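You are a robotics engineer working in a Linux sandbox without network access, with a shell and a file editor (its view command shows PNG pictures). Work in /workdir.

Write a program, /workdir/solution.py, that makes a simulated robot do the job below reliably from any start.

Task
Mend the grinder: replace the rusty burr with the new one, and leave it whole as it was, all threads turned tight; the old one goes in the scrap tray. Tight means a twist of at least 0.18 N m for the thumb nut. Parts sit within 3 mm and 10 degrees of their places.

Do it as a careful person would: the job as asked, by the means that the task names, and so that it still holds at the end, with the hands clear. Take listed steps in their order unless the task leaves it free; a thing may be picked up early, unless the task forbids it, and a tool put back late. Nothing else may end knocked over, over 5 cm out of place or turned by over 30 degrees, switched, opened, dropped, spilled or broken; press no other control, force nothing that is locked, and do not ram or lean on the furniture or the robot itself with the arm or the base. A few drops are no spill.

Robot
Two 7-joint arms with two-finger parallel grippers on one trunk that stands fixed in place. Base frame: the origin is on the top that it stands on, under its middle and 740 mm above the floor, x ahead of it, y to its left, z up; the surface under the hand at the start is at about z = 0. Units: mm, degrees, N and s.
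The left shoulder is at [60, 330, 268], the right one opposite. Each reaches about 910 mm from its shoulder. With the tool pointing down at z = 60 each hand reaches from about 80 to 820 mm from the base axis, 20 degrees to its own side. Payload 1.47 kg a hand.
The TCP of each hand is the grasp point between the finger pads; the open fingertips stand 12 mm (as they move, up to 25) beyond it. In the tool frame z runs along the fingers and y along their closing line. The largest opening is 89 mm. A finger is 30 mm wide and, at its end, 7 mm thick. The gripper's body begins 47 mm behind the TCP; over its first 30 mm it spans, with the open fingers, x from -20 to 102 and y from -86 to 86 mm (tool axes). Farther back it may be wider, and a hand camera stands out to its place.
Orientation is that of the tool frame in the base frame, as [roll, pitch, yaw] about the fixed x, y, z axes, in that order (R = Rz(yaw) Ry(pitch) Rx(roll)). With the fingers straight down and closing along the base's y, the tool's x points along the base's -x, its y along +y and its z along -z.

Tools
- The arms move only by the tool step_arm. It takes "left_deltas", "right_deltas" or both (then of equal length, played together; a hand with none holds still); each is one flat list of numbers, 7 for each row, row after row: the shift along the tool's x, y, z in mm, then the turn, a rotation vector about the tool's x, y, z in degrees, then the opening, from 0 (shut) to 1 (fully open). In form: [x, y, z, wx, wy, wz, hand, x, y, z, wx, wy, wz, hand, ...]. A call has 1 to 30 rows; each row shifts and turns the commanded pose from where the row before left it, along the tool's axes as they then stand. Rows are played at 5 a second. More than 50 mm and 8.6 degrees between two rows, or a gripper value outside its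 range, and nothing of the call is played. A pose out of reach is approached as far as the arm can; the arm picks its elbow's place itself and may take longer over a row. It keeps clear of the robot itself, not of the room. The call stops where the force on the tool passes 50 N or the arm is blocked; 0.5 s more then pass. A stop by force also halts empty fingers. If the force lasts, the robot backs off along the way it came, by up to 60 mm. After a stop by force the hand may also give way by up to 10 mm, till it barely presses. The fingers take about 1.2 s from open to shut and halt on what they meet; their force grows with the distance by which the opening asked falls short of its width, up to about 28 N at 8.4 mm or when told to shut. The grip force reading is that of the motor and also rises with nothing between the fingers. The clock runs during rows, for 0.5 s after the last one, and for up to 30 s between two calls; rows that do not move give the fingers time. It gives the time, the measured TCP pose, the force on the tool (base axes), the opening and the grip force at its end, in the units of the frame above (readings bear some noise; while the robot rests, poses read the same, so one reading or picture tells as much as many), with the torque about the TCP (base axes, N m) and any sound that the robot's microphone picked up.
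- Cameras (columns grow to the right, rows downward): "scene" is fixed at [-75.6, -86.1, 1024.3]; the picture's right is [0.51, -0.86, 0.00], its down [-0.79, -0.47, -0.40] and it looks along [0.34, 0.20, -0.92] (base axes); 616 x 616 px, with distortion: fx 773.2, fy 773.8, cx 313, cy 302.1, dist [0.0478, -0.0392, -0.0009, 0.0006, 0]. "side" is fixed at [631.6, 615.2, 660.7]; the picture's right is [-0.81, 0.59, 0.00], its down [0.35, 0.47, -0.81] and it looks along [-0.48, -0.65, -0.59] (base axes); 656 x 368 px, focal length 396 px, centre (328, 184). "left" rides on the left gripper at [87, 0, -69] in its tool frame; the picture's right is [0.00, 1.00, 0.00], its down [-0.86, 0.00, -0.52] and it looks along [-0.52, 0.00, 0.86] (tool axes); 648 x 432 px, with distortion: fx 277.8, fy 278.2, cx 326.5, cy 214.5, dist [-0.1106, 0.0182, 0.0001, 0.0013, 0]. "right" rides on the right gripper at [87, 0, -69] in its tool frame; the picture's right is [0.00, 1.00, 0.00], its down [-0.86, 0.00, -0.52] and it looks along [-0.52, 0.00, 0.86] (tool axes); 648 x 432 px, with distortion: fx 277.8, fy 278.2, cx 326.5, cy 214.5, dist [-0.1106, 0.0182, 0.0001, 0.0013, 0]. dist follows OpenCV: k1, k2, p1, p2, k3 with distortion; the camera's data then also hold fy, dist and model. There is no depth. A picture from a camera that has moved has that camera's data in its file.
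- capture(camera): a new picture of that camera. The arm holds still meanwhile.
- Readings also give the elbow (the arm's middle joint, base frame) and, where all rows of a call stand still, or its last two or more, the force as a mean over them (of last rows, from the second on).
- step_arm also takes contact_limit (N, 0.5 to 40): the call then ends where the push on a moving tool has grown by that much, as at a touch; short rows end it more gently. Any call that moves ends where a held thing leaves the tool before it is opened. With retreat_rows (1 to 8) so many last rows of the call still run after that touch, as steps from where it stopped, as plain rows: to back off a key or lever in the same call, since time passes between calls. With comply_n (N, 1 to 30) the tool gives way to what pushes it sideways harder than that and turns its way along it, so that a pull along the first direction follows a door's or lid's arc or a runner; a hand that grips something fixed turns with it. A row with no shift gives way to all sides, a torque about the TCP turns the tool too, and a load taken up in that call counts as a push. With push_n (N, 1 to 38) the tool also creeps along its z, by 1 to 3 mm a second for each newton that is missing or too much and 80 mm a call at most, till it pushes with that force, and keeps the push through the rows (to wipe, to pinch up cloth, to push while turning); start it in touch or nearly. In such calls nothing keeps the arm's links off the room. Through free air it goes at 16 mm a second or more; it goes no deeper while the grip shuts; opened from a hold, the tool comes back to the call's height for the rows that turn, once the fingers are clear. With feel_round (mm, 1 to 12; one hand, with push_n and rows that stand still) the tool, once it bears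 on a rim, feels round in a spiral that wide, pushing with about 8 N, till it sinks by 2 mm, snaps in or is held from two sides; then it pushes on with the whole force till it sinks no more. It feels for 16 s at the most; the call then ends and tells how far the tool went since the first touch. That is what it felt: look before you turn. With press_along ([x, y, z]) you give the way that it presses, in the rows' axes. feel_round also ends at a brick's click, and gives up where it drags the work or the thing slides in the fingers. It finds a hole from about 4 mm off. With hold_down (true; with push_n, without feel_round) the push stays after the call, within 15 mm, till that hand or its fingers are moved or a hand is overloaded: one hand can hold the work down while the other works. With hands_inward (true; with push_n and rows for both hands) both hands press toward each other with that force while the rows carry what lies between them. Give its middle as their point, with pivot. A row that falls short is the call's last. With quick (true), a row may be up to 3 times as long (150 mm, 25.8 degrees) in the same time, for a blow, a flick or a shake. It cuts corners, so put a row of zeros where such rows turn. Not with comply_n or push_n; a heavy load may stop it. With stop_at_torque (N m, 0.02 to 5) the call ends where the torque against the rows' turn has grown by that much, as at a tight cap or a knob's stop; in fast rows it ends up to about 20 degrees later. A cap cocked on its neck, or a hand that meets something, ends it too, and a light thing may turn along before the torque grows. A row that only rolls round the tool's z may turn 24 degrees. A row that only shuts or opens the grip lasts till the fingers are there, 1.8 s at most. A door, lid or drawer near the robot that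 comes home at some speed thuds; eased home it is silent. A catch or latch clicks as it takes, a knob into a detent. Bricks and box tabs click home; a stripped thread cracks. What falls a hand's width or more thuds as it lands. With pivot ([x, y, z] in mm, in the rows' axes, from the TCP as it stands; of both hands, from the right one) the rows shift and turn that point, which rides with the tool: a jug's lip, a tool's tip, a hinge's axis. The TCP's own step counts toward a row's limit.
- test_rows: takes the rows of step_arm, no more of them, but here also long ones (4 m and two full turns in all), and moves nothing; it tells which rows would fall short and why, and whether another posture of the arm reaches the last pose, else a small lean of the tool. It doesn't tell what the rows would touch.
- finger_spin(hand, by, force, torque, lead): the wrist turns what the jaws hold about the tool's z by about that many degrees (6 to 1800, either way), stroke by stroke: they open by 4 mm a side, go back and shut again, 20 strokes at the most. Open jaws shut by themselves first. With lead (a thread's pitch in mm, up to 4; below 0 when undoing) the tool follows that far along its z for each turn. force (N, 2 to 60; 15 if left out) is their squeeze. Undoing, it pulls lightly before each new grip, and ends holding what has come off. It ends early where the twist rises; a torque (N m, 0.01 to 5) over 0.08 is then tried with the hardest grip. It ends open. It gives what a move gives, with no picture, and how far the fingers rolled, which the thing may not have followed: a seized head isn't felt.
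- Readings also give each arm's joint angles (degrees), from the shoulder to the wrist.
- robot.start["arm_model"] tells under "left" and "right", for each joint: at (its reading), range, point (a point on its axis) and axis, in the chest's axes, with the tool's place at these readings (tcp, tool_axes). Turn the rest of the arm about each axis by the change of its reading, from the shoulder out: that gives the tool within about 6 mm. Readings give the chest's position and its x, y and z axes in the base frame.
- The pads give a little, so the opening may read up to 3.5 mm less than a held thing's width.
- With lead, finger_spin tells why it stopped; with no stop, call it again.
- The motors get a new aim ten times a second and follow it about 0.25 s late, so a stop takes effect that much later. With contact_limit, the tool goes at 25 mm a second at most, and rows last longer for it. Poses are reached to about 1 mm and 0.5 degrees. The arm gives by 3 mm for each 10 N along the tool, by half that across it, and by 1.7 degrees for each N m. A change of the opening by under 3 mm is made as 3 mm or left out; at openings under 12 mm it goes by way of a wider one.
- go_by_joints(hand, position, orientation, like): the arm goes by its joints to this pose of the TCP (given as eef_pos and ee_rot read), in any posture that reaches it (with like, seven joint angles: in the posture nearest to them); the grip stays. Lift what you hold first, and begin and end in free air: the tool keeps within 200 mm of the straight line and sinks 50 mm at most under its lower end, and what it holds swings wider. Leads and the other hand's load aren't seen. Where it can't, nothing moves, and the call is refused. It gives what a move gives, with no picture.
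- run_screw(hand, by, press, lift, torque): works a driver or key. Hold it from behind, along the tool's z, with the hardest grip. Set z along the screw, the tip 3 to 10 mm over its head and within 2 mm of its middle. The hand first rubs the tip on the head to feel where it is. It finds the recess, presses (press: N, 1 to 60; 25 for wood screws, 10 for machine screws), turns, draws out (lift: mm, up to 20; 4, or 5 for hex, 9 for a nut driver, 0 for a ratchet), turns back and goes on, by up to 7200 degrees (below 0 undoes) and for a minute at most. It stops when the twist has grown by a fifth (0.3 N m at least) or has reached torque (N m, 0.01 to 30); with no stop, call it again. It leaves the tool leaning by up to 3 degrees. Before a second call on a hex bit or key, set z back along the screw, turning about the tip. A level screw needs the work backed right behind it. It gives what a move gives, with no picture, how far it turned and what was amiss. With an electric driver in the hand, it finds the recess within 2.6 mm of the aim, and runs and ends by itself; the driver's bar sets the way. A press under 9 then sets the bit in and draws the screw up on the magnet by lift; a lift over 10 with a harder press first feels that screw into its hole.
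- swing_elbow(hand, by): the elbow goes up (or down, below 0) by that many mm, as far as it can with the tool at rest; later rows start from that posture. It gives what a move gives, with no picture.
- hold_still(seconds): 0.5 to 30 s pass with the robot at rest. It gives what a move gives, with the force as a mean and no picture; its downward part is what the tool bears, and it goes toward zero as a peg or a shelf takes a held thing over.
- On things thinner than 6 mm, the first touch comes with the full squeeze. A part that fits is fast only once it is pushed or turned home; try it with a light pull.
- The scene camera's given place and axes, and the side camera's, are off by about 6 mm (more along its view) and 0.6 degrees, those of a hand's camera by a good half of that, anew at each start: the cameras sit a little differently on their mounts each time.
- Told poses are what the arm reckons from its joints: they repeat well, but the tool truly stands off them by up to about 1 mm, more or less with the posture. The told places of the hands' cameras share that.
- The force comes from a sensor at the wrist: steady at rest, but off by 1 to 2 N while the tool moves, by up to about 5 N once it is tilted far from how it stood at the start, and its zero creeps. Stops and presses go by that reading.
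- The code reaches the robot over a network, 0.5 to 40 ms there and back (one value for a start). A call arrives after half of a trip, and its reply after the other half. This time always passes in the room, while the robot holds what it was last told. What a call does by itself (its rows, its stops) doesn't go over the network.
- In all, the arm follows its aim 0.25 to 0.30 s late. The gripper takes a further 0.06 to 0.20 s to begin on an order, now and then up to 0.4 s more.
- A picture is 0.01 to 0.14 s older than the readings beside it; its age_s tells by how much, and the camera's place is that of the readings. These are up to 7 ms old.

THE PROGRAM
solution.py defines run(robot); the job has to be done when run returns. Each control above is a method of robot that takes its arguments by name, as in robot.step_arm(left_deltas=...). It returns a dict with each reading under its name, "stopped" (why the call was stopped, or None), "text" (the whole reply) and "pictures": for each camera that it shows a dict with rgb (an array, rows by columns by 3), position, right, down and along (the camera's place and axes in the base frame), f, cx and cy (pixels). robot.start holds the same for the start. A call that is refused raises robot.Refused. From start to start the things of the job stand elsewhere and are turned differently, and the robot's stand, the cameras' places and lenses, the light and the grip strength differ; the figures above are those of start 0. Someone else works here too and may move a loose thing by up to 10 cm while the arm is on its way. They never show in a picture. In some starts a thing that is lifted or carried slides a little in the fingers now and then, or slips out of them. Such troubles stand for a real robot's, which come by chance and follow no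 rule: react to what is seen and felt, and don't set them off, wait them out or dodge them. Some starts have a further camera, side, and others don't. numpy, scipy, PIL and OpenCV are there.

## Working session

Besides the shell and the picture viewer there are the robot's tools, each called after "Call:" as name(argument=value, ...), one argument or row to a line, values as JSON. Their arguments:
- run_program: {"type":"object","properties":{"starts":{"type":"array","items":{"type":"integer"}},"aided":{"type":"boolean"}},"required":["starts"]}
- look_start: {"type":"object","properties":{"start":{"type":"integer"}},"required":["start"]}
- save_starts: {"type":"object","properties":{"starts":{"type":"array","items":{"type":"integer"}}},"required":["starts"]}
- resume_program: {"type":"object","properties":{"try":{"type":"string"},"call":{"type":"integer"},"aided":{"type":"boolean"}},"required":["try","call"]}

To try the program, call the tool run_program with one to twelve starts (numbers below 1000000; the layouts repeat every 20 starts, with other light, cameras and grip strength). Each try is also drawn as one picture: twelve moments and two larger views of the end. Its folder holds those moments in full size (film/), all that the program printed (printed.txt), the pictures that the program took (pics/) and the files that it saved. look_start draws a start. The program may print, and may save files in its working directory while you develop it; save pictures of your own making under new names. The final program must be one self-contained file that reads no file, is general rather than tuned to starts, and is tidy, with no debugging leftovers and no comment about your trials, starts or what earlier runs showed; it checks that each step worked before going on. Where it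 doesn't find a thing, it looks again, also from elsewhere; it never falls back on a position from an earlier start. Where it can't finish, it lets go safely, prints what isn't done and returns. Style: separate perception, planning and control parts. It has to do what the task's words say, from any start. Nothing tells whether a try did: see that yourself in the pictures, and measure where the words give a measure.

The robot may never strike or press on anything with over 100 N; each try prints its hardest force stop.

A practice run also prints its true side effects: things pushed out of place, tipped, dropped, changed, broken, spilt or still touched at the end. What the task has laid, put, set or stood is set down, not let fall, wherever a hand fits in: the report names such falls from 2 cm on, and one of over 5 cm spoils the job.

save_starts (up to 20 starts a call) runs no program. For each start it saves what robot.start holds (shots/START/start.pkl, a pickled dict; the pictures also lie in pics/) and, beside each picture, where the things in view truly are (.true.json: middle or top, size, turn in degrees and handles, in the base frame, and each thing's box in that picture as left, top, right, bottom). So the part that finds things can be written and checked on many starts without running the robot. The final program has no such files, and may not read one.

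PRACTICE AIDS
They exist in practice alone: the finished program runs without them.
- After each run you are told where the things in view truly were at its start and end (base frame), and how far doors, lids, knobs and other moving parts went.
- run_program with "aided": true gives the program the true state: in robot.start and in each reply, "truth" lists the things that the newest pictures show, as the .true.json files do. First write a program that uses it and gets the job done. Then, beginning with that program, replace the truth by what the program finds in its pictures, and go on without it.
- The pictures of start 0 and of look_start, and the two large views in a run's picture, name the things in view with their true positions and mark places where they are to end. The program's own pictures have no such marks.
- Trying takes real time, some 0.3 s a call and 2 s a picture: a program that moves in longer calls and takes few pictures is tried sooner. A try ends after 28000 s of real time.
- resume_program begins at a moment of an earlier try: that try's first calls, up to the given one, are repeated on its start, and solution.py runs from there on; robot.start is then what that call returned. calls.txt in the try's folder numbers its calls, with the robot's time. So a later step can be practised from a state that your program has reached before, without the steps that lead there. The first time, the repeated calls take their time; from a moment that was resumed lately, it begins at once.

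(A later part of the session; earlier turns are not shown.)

```bash
cd /workdir; cat src/g1.py src/s1.py src/m1.py
```

```text
"""Mends a hand coffee grinder: swaps the rusty burr for the new one and closes it up again.

The file has five parts: geometry, what is known of the things, perception, planning and control.
Lengths are in mm, angles in degrees, and poses are 4 x 4 matrices in the base frame.
"""
import math
import re
from contextlib import suppress
from dataclasses import dataclass, replace
from enum import Enum
from functools import cached_property, lru_cache
from itertools import chain, islice, product

import cv2
import numpy as np
from numpy.linalg import inv, norm
from scipy import ndimage
from scipy.spatial.transform import Rotation

# ---------------------------------------------------------------------------- geometry

AHEAD, LEFT, UP = np.eye(3)


def wrap(angle, period=360.0):
    return (angle + period / 2) % period - period / 2


def heading(angle):
    return np.array([math.cos(math.radians(angle)), math.sin(math.radians(angle)), 0.0])


def bearing(vector):
    return math.degrees(math.atan2(vector[1], vector[0]))


def unit(vectors):
    return vectors / np.maximum(norm(vectors, axis=-1, keepdims=True), 1e-9)


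def turn(axis, angle):
    return Rotation.from_rotvec(np.asarray(axis, float) * angle, degrees=True).as_matrix()


def frame(at=(0, 0, 0), axes=np.eye(3)):
    pose = np.eye(4)
    pose[:3, :3], pose[:3, 3] = axes, at
    return pose


def apply(pose, points):
    return points @ pose[:3, :3].T + pose[:3, 3]


def shifted(pose, by):
    return frame(by) @ pose


def nudge(step):
    """The motion of a shift and a rotation vector, given as six numbers."""
    return frame(step[:3], turn(step[3:], 1.0))


def tilt_of(pose):
    return math.degrees(math.acos(np.clip(pose[2, 2], -1, 1)))


def gap(a, b):
    """The level distance between two poses."""
    return norm(a[:2, 3] - b[:2, 3])


def alike(a, b, distance, angle):
    """Whether two poses differ by no more than that."""
    cosine = (np.trace(a[:3, :3].T @ b[:3, :3]) - 1) / 2
    return norm(a[:3, 3] - b[:3, 3]) <= distance and cosine >= math.cos(math.radians(angle))


def grid(*ranges):
    return np.stack(np.meshgrid(*ranges, indexing='ij'), -1).astype(float)


def disc(radius, step):
    """Level offsets on a square lattice, out to the radius."""
    offsets = grid(*[step * np.arange(-int(radius / step), int(radius / step) + 1)] * 2, [0]).reshape(-1, 3)
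    return offsets[norm(offsets, axis=1) <= radius]


class Shape:
    """A rigid thing made of turned solids and boxes, as voxels, surface points and edges.

    lathes: (colour, centre, profile); the profile's (radius, height) points go round it anticlockwise.
    boxes: (colour, lowest corner, highest corner).
    """

    def __init__(self, lathes=(), boxes=()):
        self.lathes = [(c, np.array(at, float), np.array(p, float)) for c, at, p in lathes]
        self.boxes = [(c, np.array(lo, float), np.array(hi, float)) for c, lo, hi in boxes]
        spans = [(lo, hi) for _, lo, hi in self.boxes]
        for _, at, profile in self.lathes:
            r, z = profile[:, 0].max(), profile[:, 1]
            spans.append((at + [-r, -r, z.min()], at + [r, r, z.max()]))
        low, high = np.min(spans, (0, 1)), np.max(spans, (0, 1))
        self.middle, self.size = (low + high) / 2, norm(high - low)
        self.spacing = self.size / 45
        self._fill(np.floor(low) - 2, np.ceil(high) + 2)
        self._trace()

    def with_part(self, part, height):
        rise = height * UP
        return Shape(self.lathes + [(c, at + rise, p) for c, at, p in part.lathes],
                     self.boxes + [(c, lo + rise, hi + rise) for c, lo, hi in part.boxes])

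    def _fill(self, low, high):
        x, y, z = np.ix_(*[np.arange(a, b) + 0.5 for a, b in zip(low, high)])
        labels = np.zeros((x.size, y.size, z.size), np.uint8)
        for colour, at, profile in self.lathes:
            section = np.zeros((4 * z.size, 4 * (x.size + y.size)), np.uint8)
            cv2.fillPoly(section, [np.int32(4 * (profile + [0, at[2] - low[2]]))], 1)
            labels[section[np.int32(4 * (z - low[2])), np.int32(4 * np.hypot(x - at[0], y - at[1]))] > 0] = colour
        for colour, lo, hi in self.boxes:
            labels[(x > lo[0]) & (x < hi[0]) & (y > lo[1]) & (y < hi[1]) & (z > lo[2]) & (z < hi[2])] = colour
        self.corner, self.core = low, ndimage.binary_erosion(labels > 0)
        cells = np.random.default_rng(0).permutation(np.argwhere((labels > 0) & ~self.core))
        self.skin, self.colours = np.float32(cells + low + 0.5), labels[tuple(cells.T)]
        density = ndimage.gaussian_filter(np.float32(labels > 0), 1.0)
        self.normals = unit(np.stack([density[tuple((cells[:1500] - step).T)] - density[tuple((cells[:1500] + step).T)]
                                      for step in np.eye(3, dtype=int)], 1))

    def _trace(self):
        """Rows of a point on a sharp edge, the edge's direction and the normals of its two faces."""
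        rows = []
        for _, at, profile in self.lathes:
            sides = unit(np.diff(profile, axis=0))
            for (r, z), before, after in zip(profile[1:], sides, sides[1:]):
                for angle in np.linspace(0, 360, int(6.3 * r / self.spacing), endpoint=False):
                    out = heading(angle)
                    rows.append([at + r * out + z * UP, heading(angle + 90),
                                 before[1] * out - before[0] * UP, after[1] * out - after[0] * UP])
        for _, lo, hi in self.boxes:
            for k in range(3):
                along, a, b = np.roll(np.eye(3), -k, axis=0)
                count = int((hi - lo)[k] / self.spacing)
                for p, q in ((a, b), (a, -b), (-a, b), (-a, -b)):
                    for s in (np.arange(count) + 0.5) / max(count, 1) * 2 - 1:
                        rows.append([(lo + hi) / 2 + (hi - lo) / 2 * (p + q + s * along), along, p, q])
        self.edges = np.array(rows)

    def _limbs(self, eye):
        """Where lines of sight graze the turned solids."""
        points, tangents = [], []
        for _, at, profile in self.lathes:
            off = eye - at
            for (r0, z0), (r1, z1) in zip(profile, profile[1:]):
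                cosine = (r0 + (r1 - r0) * (off[2] - z0) / (z1 - z0)) / (norm(off[:2]) + 1e-6) if z1 > z0 else 2
                count = round(math.hypot(r1 - r0, z1 - z0) / self.spacing)
                for sign in (1, -1) if abs(cosine) < 1 else ():
                    out = heading(bearing(off) + sign * math.degrees(math.acos(cosine)))
                    side = (r1 - r0) * out + (z1 - z0) * UP
                    points += [at + r0 * out + z0 * UP + side * (k + 0.5) / count for k in range(count)]
                    tangents += [unit(side)] * count
        return np.reshape(points, (-1, 3)), np.reshape(tangents, (-1, 3))

    def hides(self, points, eye):
        """Whether the shape lies between each point and the eye, all in its own frame."""
        steps = np.arange(1.5, self.size, 1.5)[:, None, None]
        cells = np.int32(points - self.corner + steps * unit(eye - points))
        return self.core.flat[np.ravel_multi_index(cells.T, self.core.shape, mode='clip')].any(1)

    def outline(self, eye):
        """Points, directions and weights of the edges seen from the eye; silhouettes weigh most."""
        facing = (np.einsum('nkd,nd->nk', self.edges[:, 2:], eye - self.edges[:, 0]) > 0).sum(1)
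        limbs, along = self._limbs(eye)
        points = np.vstack([self.edges[facing > 0, 0], limbs])
        tangents = np.vstack([self.edges[facing > 0, 1], along])
        weights = np.r_[np.where(facing[facing > 0] == 1, 1.0, 0.4), np.ones(len(limbs))]
        seen = ~self.hides(points, eye)
        return points[seen], tangents[seen], weights[seen]

    def face(self, eye):
        """Surface points that are seen from the eye, with their colours."""
        front = np.flatnonzero((self.normals * unit(eye - self.skin[:len(self.normals)])).sum(1) > 0.45)[:200]
        seen = front[~self.hides(self.skin[front], eye)]
        return self.skin[seen], self.colours[seen]

    @lru_cache(maxsize=None)
    def template(self, direction):
        """A sparse outline and face, as seen from a whole-numbered direction."""
        eye = self.middle + 400 * unit(np.array(direction, float))
        outline, (points, colours) = self.outline(eye), self.face(eye)
        some = np.random.default_rng(0).permutation(len(outline[0]))[:60]
        few = np.concatenate([np.flatnonzero(colours == c)[:14] for c in set(colours)])
        return [a[some] for a in outline], (points[few], colours[few])


# ---------------------------------------------------------------------------- the things

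# Mean and spread of log red/green, log green/blue and log green, relative to the table's wood.
COLOURS = np.array([
    [(0.02, 0.01, -0.25), (0.055, 0.06, 0.38)],
    [(0.26, 0.80, -0.50), (0.09, 0.24, 0.50)],
    [(0.42, 0.36, -0.40), (0.12, 0.22, 0.45)],
    [(-0.03, -0.15, -1.25), (0.09, 0.11, 0.35)],
    [(0.40, 0.33, -1.00), (0.09, 0.18, 0.35)],
    [(0.35, 0.38, -0.90), (0.08, 0.15, 0.45)],
    [(0.41, 0.05, -1.40), (0.08, 0.10, 0.40)],
    [(-0.02, -0.06, -0.30), (0.08, 0.12, 0.35)],
    [(0.10, -0.10, -2.00), (0.25, 0.40, 0.55)],
    [(-0.30, -0.67, -0.95), (0.12, 0.14, 0.40)],
    [(-0.14, -0.21, 0.30), (0.04, 0.06, 0.20)],
    [(0.01, 0.46, 0.33), (0.06, 0.10, 0.20)]], np.float32)
TABLE, BRASS, COPPER, IRON, WALNUT, BEECH, RUST, STEEL, HOLE, BLUE, PAPER, GLINT = range(len(COLOURS))


@dataclass(eq=False)
class Part:
    name: str
    shape: Shape
    period: int = 0  # the turn after which it looks the same when upright; 0 if it is round
    rests: tuple = ()  # roll and pitch of the ways it can lie, besides standing upright
    seat: float = 0  # the height of its foot in the grinder
    grip: float = 0  # the height of the TCP above its foot in the working grasp
    width: float = 0  # between the fingers in that grasp
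    necks: tuple = ()  # middle and width of round places that can be grasped from any side
    ends: tuple = ()  # middle, width and slant of places that can be grasped from above and below
    topple: float = 0  # let go at up to this tilt, it settles upright


def round_hole(radius, height):
    return HOLE, (0, 0, height), [(0, -0.6), (radius, -0.6), (radius, 0.6), (0, 0.6)]


def square_hole(height):
    return HOLE, (-4, -4, height - 0.6), (4, 4, height + 0.6)


def burr(name, colour):
    profile = [(0, 0), (16.5, 0), (9.9, 22.4), (8.75, 22.4), (8.75, 56), (0, 56)]
    shape = Shape([(colour, (0, 0, 0), profile)], [square_hole(0.3), square_hole(56)])
    return Part(name, shape, 90, rests=((0, 98),), seat=66, grip=68, width=17.3,
                necks=(((0, 0, 45), 17.5), ((0, 0, 33), 17.5)), ends=(((0, 0, 28), 56, 0),), topple=12)


OLD_BURR, NEW_BURR = burr('rusty burr', RUST), burr('new burr', STEEL)
NUT = Part('thumb nut', Shape(
    [(BRASS, (0, 0, 0), [(0, 0), (13.5, 0), (13.5, 13), (8.1, 13), (7, 17.3), (0, 20)]), round_hole(3, 0.3)]),
    rests=((0, 90), (0, 153)), seat=164, grip=27, width=27, necks=(((0, 0, 7), 27),), ends=(((0, 0, 10), 20, 0),), topple=24)
CRANK = Part('crank', Shape(
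    [(IRON, (0, 0, 0), [(0, 0), (11, 0), (11, 14), (0, 14)]),
     (BEECH, (79, 0, 0), [(0, 3), (5.5, 3), (11.5, 21), (12.3, 33), (5.5, 40), (0, 40)])],
    [(IRON, (5, -6.5, 0), (86.5, 6.5, 3)), square_hole(14)]), 360,
    rests=((85, 0), (-85, 0), (152, -14), (-152, -14)), seat=150, grip=27, width=22,
    necks=(((79, 0, 28), 24.6), ((0, 0, 7), 22)), ends=(((0, 0, 7), 14, 0),), topple=12)
LID = Part('lid', Shape(
    [(COPPER, (0, 0, 0), [(0, 16.5), (12.5, 16.5), (34, 12), (42, 6.5), (42, 0), (44.5, 0), (44.5, 6.3), (50.2, 6.3),
                          (50.2, 7.7), (35.4, 16.6), (12.2, 20.3), (12.2, 36), (0, 36)]),
     (BRASS, (0, 0, 0), [(0, 34), (12.2, 34), (12.2, 36), (0, 36)]), round_hole(5.8, 17), round_hole(5.8, 36)]),
    rests=((0, 143), (0, 180)), seat=114, grip=46, width=25, necks=(((0, 0, 29), 25),),
    ends=(((44, 0, 5.2), 10.8, 31),), topple=12)
TRAY = Part('scrap tray', Shape(boxes=[
    (BLUE, (-66, -51, 0), (66, 51, 4)), (BLUE, (-70, -55, 0), (-65, 55, 28)), (BLUE, (65, -55, 0), (70, 55, 28)),
    (BLUE, (-70, -55, 0), (70, -50, 28)), (BLUE, (-70, 50, 0), (70, 55, 28))]), 180)
LEAFLET = Part('leaflet', Shape(boxes=[(PAPER, (-210, 0, 0), (210, 305, 3))]), 360, rests=((60, 0),))
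BODY = Part('grinder', Shape(
    [(COPPER, (0, 0, 0), [(21, 84), (27, 84), (46, 104), (49.7, 120), (46.3, 120), (44, 104), (21, 89), (21, 84)]),
     (BRASS, (0, -68, 30), [(0, -7), (7, -3), (7, 3), (0, 7)]),
     (STEEL, (0, 0, 0), [(0, 84), (3.5, 84), (3.5, 174), (0, 174)])],
    [(WALNUT, (-60.5, -60.5, 0), (60.5, 60.5, 6.5)), (WALNUT, (-52, -52, 6.5), (52, 52, 76)),
     (WALNUT, (-58.7, -58.7, 76), (58.7, 58.7, 83.6)),
     (IRON, (60, -11.5, 0), (82.7, 11.5, 3)), (IRON, (-82.7, -11.5, 0), (-60, 11.5, 3))]), 360)
MAST = Part('foot of the mast', Shape([(IRON, (0, 0, 0), [(0, 0), (48, 0), (48, 90), (0, 90)])],
                                      [(IRON, (-95, -30, 90), (74, 30, 106))]), 360)
FIXTURES = (BODY, LEAFLET, MAST)
COVER = (LID, CRANK, NUT)
SPINDLE_TIP = 174
TRAY_FLOOR, TRAY_INSIDE = 4, (65, 50)
LOOSE_HEIGHT = 60  # of the tallest loose thing, wherever it may have been moved to
PITCH = 1.0  # of the nut's thread
FINGERTIP = 24.5  # beyond the TCP
FULL_OPENING = 88.7
OPENING = 44  # for travelling and looking


@lru_cache(maxsize=None)
def grinder_with(parts):
    shape = BODY.shape
    for part in parts:
        shape = shape.with_part(part.shape, part.seat)
    return Part('grinder', shape, 360)


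def finger_boxes(opening):
    """Opposite corners of boxes round both fingers and their links, in the tool frame."""
    half = opening / 2
    boxes = [((-10, half, 12), (10, half + 8, FINGERTIP)), ((-15, half, -8), (15, half + 12, 12)),
             ((-15, half, -25), (15, half + 20, -8)), ((-15, half, -47), (15, half + 32, -25))]
    return [np.multiply(box, (1, side, 1)) for box in boxes for side in (1, -1)]


@lru_cache(maxsize=None)
def hand_points(opening):
    """Points all over the fingers, the gripper's body, its camera and the wrist, in the tool frame."""
    side = opening / 2 + 42
    near = finger_boxes(opening) + [((-20, -side, -77), (20, side, -47)), ((20, -25, -100), (102, 25, -47))]
    far = [((-45, -65, -150), (45, 65, -77)), ((-75, -75, -300), (75, 75, -170))]
    return np.vstack([grid(*[np.linspace(a, b, 2 + int(abs(b - a) / step)) for a, b in zip(*box)]).reshape(-1, 3)
                      for boxes, step in ((near, 16), (far, 45)) for box in boxes])
```

```bash
cd /workdir; cat src/p1.py src/p2.py
```

```text
# ---------------------------------------------------------------------------- perception

def sample(image, pixels):
    return cv2.remap(image, np.float32(pixels), None, cv2.INTER_LINEAR)


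def swell(image, radius):
    size = 2 * max(1, round(radius)) + 1
    return cv2.dilate(image, cv2.getStructuringElement(cv2.MORPH_ELLIPSE, (size, size)))


def commonest(hues, guess, widths):
    """Moves a guessed colour to the middle of those that are like it."""
    for width in widths:
        near = hues[(abs(hues - guess) < width * np.array([0.1, 0.14, 0.5])).all(1)]
        guess = np.median(near, 0) if len(near) > 200 else guess
    return guess


class Mount:
    """How a camera truly sits, relative to the place that is told for it, and in what colour it shows the table."""

    def __init__(self, slack):
        self.pose, self.slack, self.table = np.eye(4), slack, None


class Picture:
    def __init__(self, shot, mount, tool=None, opening=0):
        self.rgb, self.mount = shot['rgb'], mount
        self.told = frame(shot['position'], np.column_stack([shot['right'], shot['down'], shot['along']]))
        self.focal = np.float32([shot['f'], shot.get('fy', shot['f'])])
        self.centre, self.lens = np.float32([shot['cx'], shot['cy']]), shot.get('dist', [0] * 5)
        self.tone = cv2.GaussianBlur(np.log(np.float32(self.rgb) + 15), (0, 0), 0.7)
        self.fingers = np.zeros(self.rgb.shape[:2], np.uint8)
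        for lo, hi in finger_boxes(opening) if tool is not None else ():
            corners = self.project(apply(tool, np.array(list(product(*zip(lo, hi))))))
            cv2.fillConvexPoly(self.fingers, cv2.convexHull(np.int32(corners)), 1)
        self.fingers = swell(self.fingers, 8)

    @property
    def eye(self):
        return (self.told @ self.mount.pose)[:3, 3]

    def scale(self, point):
        """Pixels to a mm at that point."""
        return self.focal[0] / norm(point - self.eye)

    def project(self, points, mount=None):
        to_camera = inv(self.told @ (self.mount.pose if mount is None else mount))
        seen = apply(to_camera.astype(points.dtype), points)
        depth = np.maximum(seen[..., 2], 1)
        x, y = seen[..., 0] / depth, seen[..., 1] / depth
        k1, k2, p1, p2, k3 = map(float, self.lens)
        r = np.minimum(x * x + y * y, 9)
        stretch = 1 + r * (k1 + r * (k2 + r * k3)) + 2 * (p1 * y + p2 * x)
        return np.stack([x * stretch + p2 * r, y * stretch + p1 * r], -1) * self.focal + self.centre

    def read(self, layers, pixels, layer=0):
        """The layers' values at the pixels; outside the picture they read as on its border."""
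        rows, columns = self.fingers.shape
        u, v = np.clip(pixels[..., 0] + 0.5, 0, columns - 1), np.clip(pixels[..., 1] + 0.5, 0, rows - 1)
        return layers.ravel()[(np.int32(layer) * rows + np.int32(v)) * columns + np.int32(u)]

    def covered(self, things, depth):
        """The pixels taken up by these things (pairs of part and pose), as far as they are nearer than depth."""
        mask = np.zeros_like(self.fingers)
        for part, pose in things:
            points = apply(pose, part.shape.skin)
            dots = np.int32(self.project(points[norm(points - self.eye, axis=1) < depth]) + 0.5)
            dots = dots[((dots >= 0) & (dots < mask.shape[::-1])).all(1)]
            own = np.zeros_like(mask)
            own[dots[:, 1], dots[:, 0]] = 1
            mask |= swell(own, 1 + 1.5 * self.scale(apply(pose, part.shape.middle)))
        return mask

    def hidden(self, things=(), depth=np.inf):
        mask = self.covered(things, depth) | self.fingers
        mask[:3] = mask[-3:] = mask[:, :3] = mask[:, -3:] = 1
        return mask > 0

    @cached_property
    def likeness(self):
        """For each known colour, how much each pixel looks like it, in percent."""
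        red, green, blue = cv2.split(np.log(np.float32(cv2.GaussianBlur(self.rgb, (0, 0), 0.8)) + 8))
        hues = np.dstack([red - green, green - blue, green])
        if self.mount.table is None:
            pixels = self.project(grid(np.arange(70, 380, 6), np.arange(-400, 400, 6), [0]).reshape(-1, 3))
            columns, rows = np.int32(pixels[~self.read(self.hidden(), pixels)]).T
            wood = hues[rows, columns] if len(rows) > 200 else hues.reshape(-1, 3)
            self.mount.table = commonest(wood, np.median(wood, 0), (1.6, 1.0, 0.7))
        hues -= commonest(hues[::3, ::3].reshape(-1, 3), self.mount.table, (0.7, 0.7))
        distances = ((((hues - mean) / spread) ** 2).sum(2) / 7 for mean, spread in COLOURS)
        likeness = np.stack([np.uint8(100.5 / (1 + d * d * d)) for d in distances])
        likeness[BRASS] = np.maximum(likeness[BRASS], likeness[GLINT])
        return likeness

    @cached_property
    def contours(self):
        """For eight directions across an edge, how clearly each pixel lies on such an edge, in percent."""
        down, right = np.gradient(self.tone, axis=(0, 1))
        slopes = [norm(float(x) * right + float(y) * down, axis=2) for x, y, _ in map(heading, np.arange(8) * 22.5)]
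        excesses = (np.maximum(slopes[k] - 1.5 * slopes[k - 4], 0) ** 2 for k in range(8))
        return np.stack([np.uint8(100.5 * e / (e + 0.04 ** 2)) for e in excesses])

    def across(self, points, tangents):
        """The pixels of edge points, and the directions across the edges there."""
        pixels = self.project(points)
        along = unit(self.project(points + tangents / 4) - pixels)
        return pixels, np.c_[-along[:, 1], along[:, 0]]


class Evidence:
    """Rates poses of a shape by the edges and colours of one picture, with a tolerance in pixels."""

    UNSEEN = np.uint8(25)

    def __init__(self, picture, hidden, tolerance):
        self.picture = picture
        self.contours = np.stack([np.where(hidden, self.UNSEEN, swell(c * ~hidden, tolerance)) for c in picture.contours])
        self.likeness = np.where(hidden, self.UNSEEN, picture.likeness)

    def rate(self, outline, face, pose, shifts=np.zeros((1, 3))):
        """A figure from 0 to 1 for each shift of the pose."""
        (points, tangents, weights), (skin, colours), picture = outline, face, self.picture
        _, across = picture.across(apply(pose, points), tangents @ pose[:3, :3].T)
        direction = np.round(np.degrees(np.arctan2(across[:, 1], across[:, 0])) / 22.5) % 8
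        pixels = picture.project(np.float32(apply(pose, np.vstack([points, skin]))) + np.float32(shifts[:, None]))
        edges = picture.read(self.contours, pixels[:, :len(points)], direction) @ weights / weights.sum() / 100
        alike = picture.read(self.likeness, pixels[:, len(points):], colours)
        kinds, counts = np.unique(colours, return_counts=True)
        shares = np.sqrt(counts) / np.sqrt(counts).sum()
        return edges * np.prod([(0.05 + alike[:, colours == c].mean(1) / 100) ** s for c, s in zip(kinds, shares)], 0) / 1.05

    def judge(self, shape, pose):
        eye = apply(inv(pose), self.picture.eye)
        return float(self.rate(shape.outline(eye), shape.face(eye), pose)[0])


def match_edges(picture, hidden, shape, pose, reach):
    """For the shape's outline: points, the nearest edge pixels within reach, directions across, weights."""
    points, tangents, weights = shape.outline(apply(inv(pose), picture.eye))
    pixels, across = picture.across(apply(pose, points), tangents @ pose[:3, :3].T)
    steps = np.arange(-2.5 * reach - 1.5, 2.5 * reach + 1.6, 0.5)
    profile = sample(picture.tone, pixels[:, None] + steps[:, None] * across[:, None])
    slope = norm(profile[:, 2:] - profile[:, :-2], axis=2)
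    before, here, after, steps = slope[:, :-2], slope[:, 1:-1], slope[:, 2:], steps[2:-2]
    merit = ((here >= after) & (here > before)) * np.sqrt(here) * np.exp(-steps ** 2 / (2 * reach ** 2))
    best = np.arange(len(points)), merit.argmax(1)
    bend = np.minimum(before[best] - 2 * here[best] + after[best], -1e-6)
    found = pixels + (steps[best[1]] + np.clip((before[best] - after[best]) / (4 * bend), -1, 1))[:, None] * across
    clarity = (merit[best] > 0) * here[best] ** 2 / (here[best] ** 2 + 0.1 ** 2)
    return points, found, across, weights * clarity * ~picture.read(hidden, found) * ~picture.read(hidden, pixels)


def fit(shape, pose, views, slack, start=4.0, mount=None):
    """Moves the pose till the shape's outline lies on the edges of the views (pairs of picture and hidden pixels).

    slack is how far it may be off along and about the base axes, start how far (mm) edges are sought at first.
    With a mount, that is corrected too.
    """
    prior = np.r_[slack, mount.slack if mount else []] ** -2.0
    moved = np.zeros(len(prior))
    for share in (1, 0.75, 0.5, 0.35, 0.25, 0.15, 0.1):
        middle = frame(apply(pose, shape.middle))
        reaches = [max(1.0, share * start * picture.scale(middle[:3, 3])) for picture, _ in views]
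        matches = [match_edges(*view, shape, pose, reach) for view, reach in zip(views, reaches)]

        def misses(step):
            trial = middle @ nudge(step[:6]) @ inv(middle) @ pose
            seat = mount.pose @ nudge(step[6:]) if mount else None
            return np.concatenate([((picture.project(apply(trial, points), seat) - found) * across).sum(1) / reach
                                   for (picture, _), (points, found, across, _), reach in zip(views, matches, reaches)])

        step = np.zeros(len(prior))
        miss = misses(step)
        slopes = np.array([(misses(0.01 * e) - miss) / 0.01 for e in np.eye(len(prior))]).T
        for _ in range(4):
            weights = np.concatenate([m[3] for m in matches]) / (1 + 4 * (miss + slopes @ step) ** 2) / 2
            step = -np.linalg.solve(slopes.T @ (weights[:, None] * slopes) + np.diag(prior),
                                    slopes.T @ (weights * miss) + prior * moved)
        moved += step
        pose = middle @ nudge(step[:6]) @ inv(middle) @ pose
        if mount:
            mount.pose = mount.pose @ nudge(step[6:])
    return pose


def resting_poses(part, rests=((0, 0),)):
    """Poses of the part on the table with its middle over the origin: each roll and pitch at all yaws."""
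    shape, poses = part.shape, []
    for roll, pitch in rests:
        axes = turn(LEFT, pitch) @ turn(AHEAD, roll)
        rest = frame(-axes @ shape.middle, axes)
        rest[2, 3] -= apply(rest, shape.skin)[:, 2].min() - 0.5
        period = part.period if pitch % 180 == 0 == roll else 360
        step = min(20, max(7.5 if len(rests) < 8 else 12, 900 / shape.size))
        poses += [frame(axes=turn(UP, yaw)) @ rest for yaw in np.arange(0, period or 1, step)]
    return poses


def search(part, picture, hidden, places, poses, ground=None):
    """The likeliest poses of the part with its middle over one of the places, as (rating, pose), best first.

    ground, if given, tells the heights under points, and the part is made to rest on it.
    """
    shape, found = part.shape, []
    height = apply(poses[0], shape.middle)
    scale = picture.scale(places.mean(0) + height) if len(places) else 1
    rarest = min(set(shape.colours), key=lambda c: (picture.likeness[c] > 50).sum() if (shape.colours == c).mean() > 0.1 else 1e9)
    near = swell(np.uint8((picture.likeness[rarest] > 50) & ~hidden), 0.3 * shape.size * scale)
    places = places[picture.read(near, picture.project(places + height)) > 0]
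    evidence = Evidence(picture, hidden, (1.5 + shape.size / 100) * scale)
    tiles = np.round((places - places[:1]) / (0.3 * picture.eye[2]))
    for tile in np.unique(tiles, axis=0):
        spots = places[(tiles == tile).all(1)]
        centre = spots.mean(0)
        for pose in (shifted(p, centre) for p in poses):
            direction = np.round(4 * unit(apply(inv(pose), picture.eye) - shape.middle))
            shifts = spots - centre
            if ground:
                points = apply(pose, shape.skin[:150])
                shifts[:, 2] = (ground(points + shifts[:, None]) - points[:, 2]).max(1)
            ratings = evidence.rate(*shape.template(tuple(direction)), pose, shifts)
            found.append((ratings.max(), shifted(pose, shifts[ratings.argmax()])))
    distinct = []
    for _, pose in sorted(found, key=lambda f: -f[0]):
        if len(distinct) < 6 and not any(same_pose(part, pose, other, 12, 25) for other in distinct):
            distinct.append(pose)
    fitted = [fit(shape, pose, [(picture, hidden)], FREE_SLACK if ground else rest_slack(part, pose)) for pose in distinct]
    evidence = Evidence(picture, hidden, 1)
    return sorted(((evidence.judge(shape, pose), pose) for pose in fitted), key=lambda f: -f[0])


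def same_pose(part, a, b, distance, angle):
    apart = norm(apply(a, part.shape.middle) - apply(b, part.shape.middle))
    axes = (0, 2) if part.period == 360 else (2,)
    return apart < distance and all(a[:3, k] @ b[:3, k] > math.cos(math.radians(angle)) for k in axes)


FREE_SLACK = 6, 6, 6, 10, 10, 15


def rest_slack(part, pose):
    if tilt_of(pose) < 1:
        return 8, 8, 0.05, 0.01, 0.01, 15 if part.period else 0.01
    return 8, 8, 1, 4, 4, 15


def settled(part, pose, floor):
    """Where a part that is let go in this pose comes to rest on a floor of that height."""
    if tilt_of(pose) < 35:
        pose = frame(pose[:3, 3], turn(swing(pose[:3, 2], UP), 1.0) @ pose[:3, :3])
    return shifted(pose, UP * (floor + 0.5 - apply(pose, part.shape.skin)[:, 2].min()))


def square_up(pose, picture, height):
    """Centres and turns an upright burr's pose on the dark square bore in its top."""
    spots = disc(7.25, 0.25) + height * UP
    for _ in range(4):
        light = np.exp(sample(picture.tone, picture.project(apply(pose, spots))[None])[0].mean(1))
        low, high = np.percentile(light, (15, 80))
        dark = np.clip(2 * (high - light) / (high - low + 1e-6) - 0.5, 0, 1) + 1e-9
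        plane = spots[:, 0] + 1j * spots[:, 1]
        centre = dark @ plane / dark.sum()
        yaw = np.angle(-dark @ (plane - centre) ** 4, deg=True) / 4
        pose = pose @ frame((centre.real, centre.imag, 0), turn(UP, yaw))
    return pose


def find_leaflet(views):
    """The pose of the leaning leaflet that has paper within its rim and bare table round its foot; or None."""
    half, length, _ = LEAFLET.shape.boxes[0][2]
    spots = grid(np.linspace(14 - half, half - 14, 8), [14, 0.2 * length, 0.4 * length, 0.75 * length], [0]).reshape(-1, 3)
    below = spots[spots[:, 1] == 14] * (1, -1, 1)
    beside = grid([-half - 14, half + 14], np.linspace(14, length / 2, 6), [0]).reshape(-1, 3)
    points, signs = np.vstack([spots, below, beside]), np.r_[np.ones(len(spots)), -np.ones(len(below) + len(beside))]
    papers = [cv2.blur(np.float32(picture.likeness[PAPER]) - picture.likeness[TABLE], (5, 5)) * ~hidden for picture, hidden in views]
    places, best = grid(np.arange(200, 700, 14), np.arange(-500, 500, 14), [0]).reshape(-1, 3), (0, None)
    for yaw in range(-150, -29, 4):
        pose = frame(axes=turn(UP, yaw) @ turn(AHEAD, LEAFLET.rests[0][0]))
        placed = np.float32(apply(pose, points) + places[:, None])
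        ratings = sum(picture.read(paper, picture.project(placed)) @ signs for (picture, _), paper in zip(views, papers))
        best = max(best, (ratings.max() / len(points), shifted(pose, places[ratings.argmax()])), key=lambda s: s[0])
    return fit(LEAFLET.shape, best[1], views, (10, 10, 0.05, 0.5, 0.5, 3), 10) if best[0] > 120 else None


class World:
    """Where the things are believed to be, and where else something stands on the table."""

    CORNER, CELL, LAYER = np.array([-100, -700, 0]), 10, 20

    def __init__(self, posts):
        """posts: where the robot's own columns stand."""
        self.poses, self.posts = {MAST: np.eye(4)}, np.array(posts)[:, :2]
        self.cells = self.CORNER + grid(np.arange(90), np.arange(145), np.arange(16)) * (self.CELL, self.CELL, self.LAYER)
        self.solid = np.ones(self.cells.shape[:3], bool)

    def things(self, but=None):
        return [(part, pose) for part, pose in self.poses.items() if part is not but]

    def seat(self, part):
        return shifted(self.poses[BODY], part.seat * UP)

    def on_spindle(self, pose):
        return gap(pose, self.poses[BODY]) < 8 and tilt_of(pose) < 15 and pose[2, 3] < SPINDLE_TIP + 5

    def over_grinder(self, part, pose):
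        middle = apply(inv(self.poses[BODY]) @ pose, part.shape.middle)
        return middle[2] > 70 and norm(middle[:2]) < 100

    def in_tray(self, part, pose):
        if TRAY not in self.poses:
            return False
        points = apply(inv(self.poses[TRAY]) @ pose, part.shape.skin)
        return (abs(points[:, :2]) < np.add(TRAY_INSIDE, 3)).all() and points[:, 2].min() < TRAY_FLOOR + 6

    def grinder(self):
        """The grinder as one thing, with whatever covers its hopper."""
        return grinder_with(tuple(p for p in COVER if p in self.poses and self.on_spindle(self.poses[p])))

    def place_grinder(self, pose):
        motion = pose @ inv(self.poses[BODY])
        riding = [part for part, at in self.things() if self.on_spindle(at)]
        self.poses.update({part: motion @ self.poses[part] for part in riding})

    def carve(self, picture):
        """Marks as free the space through which the picture sees bare table from steeply above."""
        bare = cv2.medianBlur(np.uint8(picture.likeness[TABLE] > 50), 7) & ~picture.hidden()
        patches, _ = ndimage.label(bare)
        bare = (patches > 0) & (np.bincount(patches.ravel()) > 12000)[patches]
        rays = picture.eye - self.cells
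        steep = norm(rays[..., :2], axis=-1) < rays[..., 2]
        self.solid &= ~(steep & picture.read(bare, picture.project(self.cells)))
        for part, pose in self.things(but=MAST):
            under = np.zeros(self.solid.shape[:2], np.uint8)
            under[self.index(apply(pose, part.shape.skin), self.CELL, under.shape)] = 1
            self.solid[swell(under, 2) > 0] = False

    @classmethod
    def index(cls, points, cell, size):
        return tuple(np.clip(np.int32((points[..., k] - cls.CORNER[k]) / cell + 0.5), 0, size[k] - 1) for k in (0, 1))

    def clutter(self):
        """The heights of unknown things; specks do not count."""
        return ndimage.grey_opening(np.float32(self.LAYER * np.cumprod(self.solid, axis=2).sum(2)), 3)

    def heights(self, cell, but=None, clutter=True):
        heights = cv2.resize(self.clutter() * clutter, None, fx=self.CELL / cell, fy=self.CELL / cell, interpolation=cv2.INTER_NEAREST)
        for part, pose in self.things(but):
            points = apply(pose, part.shape.skin)
            np.maximum.at(heights, self.index(points, cell, heights.shape), np.float32(points[:, 2]))
        return heights

    def places(self, centre, radius, step, breadth=50):
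        """Places on the table, or in the tray, round the centre, but not in clutter of more than that breadth."""
        places = np.multiply(centre, (1, 1, 0)) + disc(radius, step)
        deep = ndimage.minimum_filter(self.clutter(), int(breadth / self.CELL) | 1, mode='nearest') > 0
        beside_posts = norm(places[:, None, :2] - self.posts, axis=2).min(1) > 68
        return places[beside_posts & (places[:, 0] > 0) & ~deep[self.index(places, self.CELL, deep.shape)]]

    def hidden(self, part, picture, pose=None):
        """The pixels in which other things would hide the part, anywhere on the table or at this pose."""
        others = [(thing, at) for thing, at in self.things(part) if thing is not TRAY]
        if pose is None:
            return picture.hidden(others)
        if self.over_grinder(part, pose):
            return picture.hidden()
        return picture.hidden(others, norm(apply(pose, part.shape.middle) - picture.eye))

    def sightings(self, part, picture, centre, radius, upright_only=False):
        """Rated poses of the part on the table round the centre, best first."""
        places = self.places(centre, radius, 2.5 + part.shape.size / 60, part.shape.size + 20)
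        if TRAY in self.poses and part is not TRAY:
            places[:, 2] = TRAY_FLOOR * (abs(apply(inv(self.poses[TRAY]), places)[:, :2]) < TRAY_INSIDE).all(1)
        rests = ((0, 0),) + (() if upright_only else part.rests)
        return search(part, picture, self.hidden(part, picture), places, resting_poses(part, rests))

    def propped_sightings(self, part, picture, centre, radius):
        """Rated poses of the part at any tilt, on top of whatever is round the centre."""
        heights = self.heights(2.5, but=part, clutter=False)
        rests = list(product(range(0, 360, 30), (-40, -15, 15, 40)) if part is CRANK else product([0], range(0, 166, 15)))
        places = disc(radius, 2.5 + part.shape.size / 60) + centre - UP * part.shape.middle[2]
        return search(part, picture, picture.hidden(), places, resting_poses(part, rests),
                      lambda points: heights[self.index(points, 2.5, heights.shape)])

    def sighting_on_spindle(self, part, picture):
        """The best rated pose of the part anywhere along the spindle."""
        hidden, best = picture.hidden(), (0, self.seat(part))
        evidence = Evidence(picture, hidden, 1)
        for rise, yaw in product(np.arange(0, SPINDLE_TIP + 2 - part.seat, 6), range(0, part.period or 1, 90)):
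            pose = self.seat(part) @ frame(rise * UP, turn(UP, yaw))
            pose = fit(part.shape, pose, [(picture, hidden)], (1, 1, 2, 2, 2, 8 if part.period else 0.01))
            best = max(best, (evidence.judge(part.shape, pose) - rise / 2000, pose), key=lambda s: s[0])
        return best

    def reconcile(self, part, pictures, guesses, free=True):
        """The rating and pose that suit all the pictures best, starting from each guess; if free, at any tilt too."""
        views = [(picture, self.hidden(part, picture, guesses[0])) for picture in pictures]
        evidence = [Evidence(*view, 1) for view in views]
        fits = [(0, fit(part.shape, pose, views, rest_slack(part, pose))) for pose in guesses]
        fits += [(0.02, fit(part.shape, pose, views, FREE_SLACK)) for pose in guesses if free]
        return max(((np.mean([e.judge(part.shape, pose) for e in evidence]) - doubt, pose) for doubt, pose in fits), key=lambda s: s[0])

    def confirm(self, part, picture):
        """The part's exact pose if the picture shows it close to where it is believed to be, else None."""
        believed = self.poses[part]
        hidden = self.hidden(part, picture, believed)
        pose = fit(part.shape, believed, [(picture, hidden)], rest_slack(part, believed), start=8)
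        if part.period == 90 and tilt_of(pose) < 10:
            pose = square_up(pose, picture, 2 * part.shape.middle[2])
        return pose if Evidence(picture, hidden, 1).judge(part.shape, pose) > 0.36 else None

    def in_view(self, part, picture, pose):
        pixels = picture.project(apply(pose, part.shape.skin[:200]))
        return picture.read(self.hidden(part, picture, pose), pixels).mean() < 0.5

    def agreed(self, part, pictures):
        """The rating and pose of the upright part on which the pictures of the table agree best."""
        found = [s for picture in pictures for s in self.sightings(part, picture, self.poses[BODY][:3, 3], 520, True)[:3]]
        best = 0, None
        for _, pose in sorted(found, key=lambda s: -s[0])[:8]:
            views = [(p, self.hidden(part, p, pose)) for p in pictures if self.in_view(part, p, pose)]
            if len(views) > 1:
                pose = fit(part.shape, pose, views, rest_slack(part, pose))
                best = max(best, (np.mean([Evidence(*view, 2).judge(part.shape, pose) for view in views]), pose), key=lambda s: s[0])
        return best

    def loose(self, but):
        return [(part, pose) for part, pose in self.things(but) if part not in FIXTURES and not self.over_grinder(part, pose)]

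    def review(self, pictures, but):
        """Corrects the poses of the loose things that several of the pictures show."""
        for part, pose in self.loose(but):
            showing = [picture for picture in pictures if self.in_view(part, picture, pose)]
            if len(showing) > 1:
                rating, better = self.reconcile(part, showing, [pose], free=False)
                if rating > 0.4:
                    self.poses[part] = better

    def follow_moves(self, picture, but):
        """Notes the new places of loose things that the picture shows to have been moved. Tells whether there are any."""
        moved = False
        for part, pose in self.loose(but):
            if self.in_view(part, picture, pose) and self.confirm(part, picture) is None:
                for rating, seen in self.sightings(part, picture, pose[:3, 3], 130, tilt_of(pose) < 10)[:1]:
                    if rating > (0.27 if part is TRAY else 0.55) and gap(seen, pose) > 12:
                        self.poses[part], moved = seen, True
        return moved

    def block(self, point):
        """Notes that something stands on the table there."""
        self.solid[norm((self.cells - point)[..., 0, :2], axis=-1) < 40, :4] = True
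```

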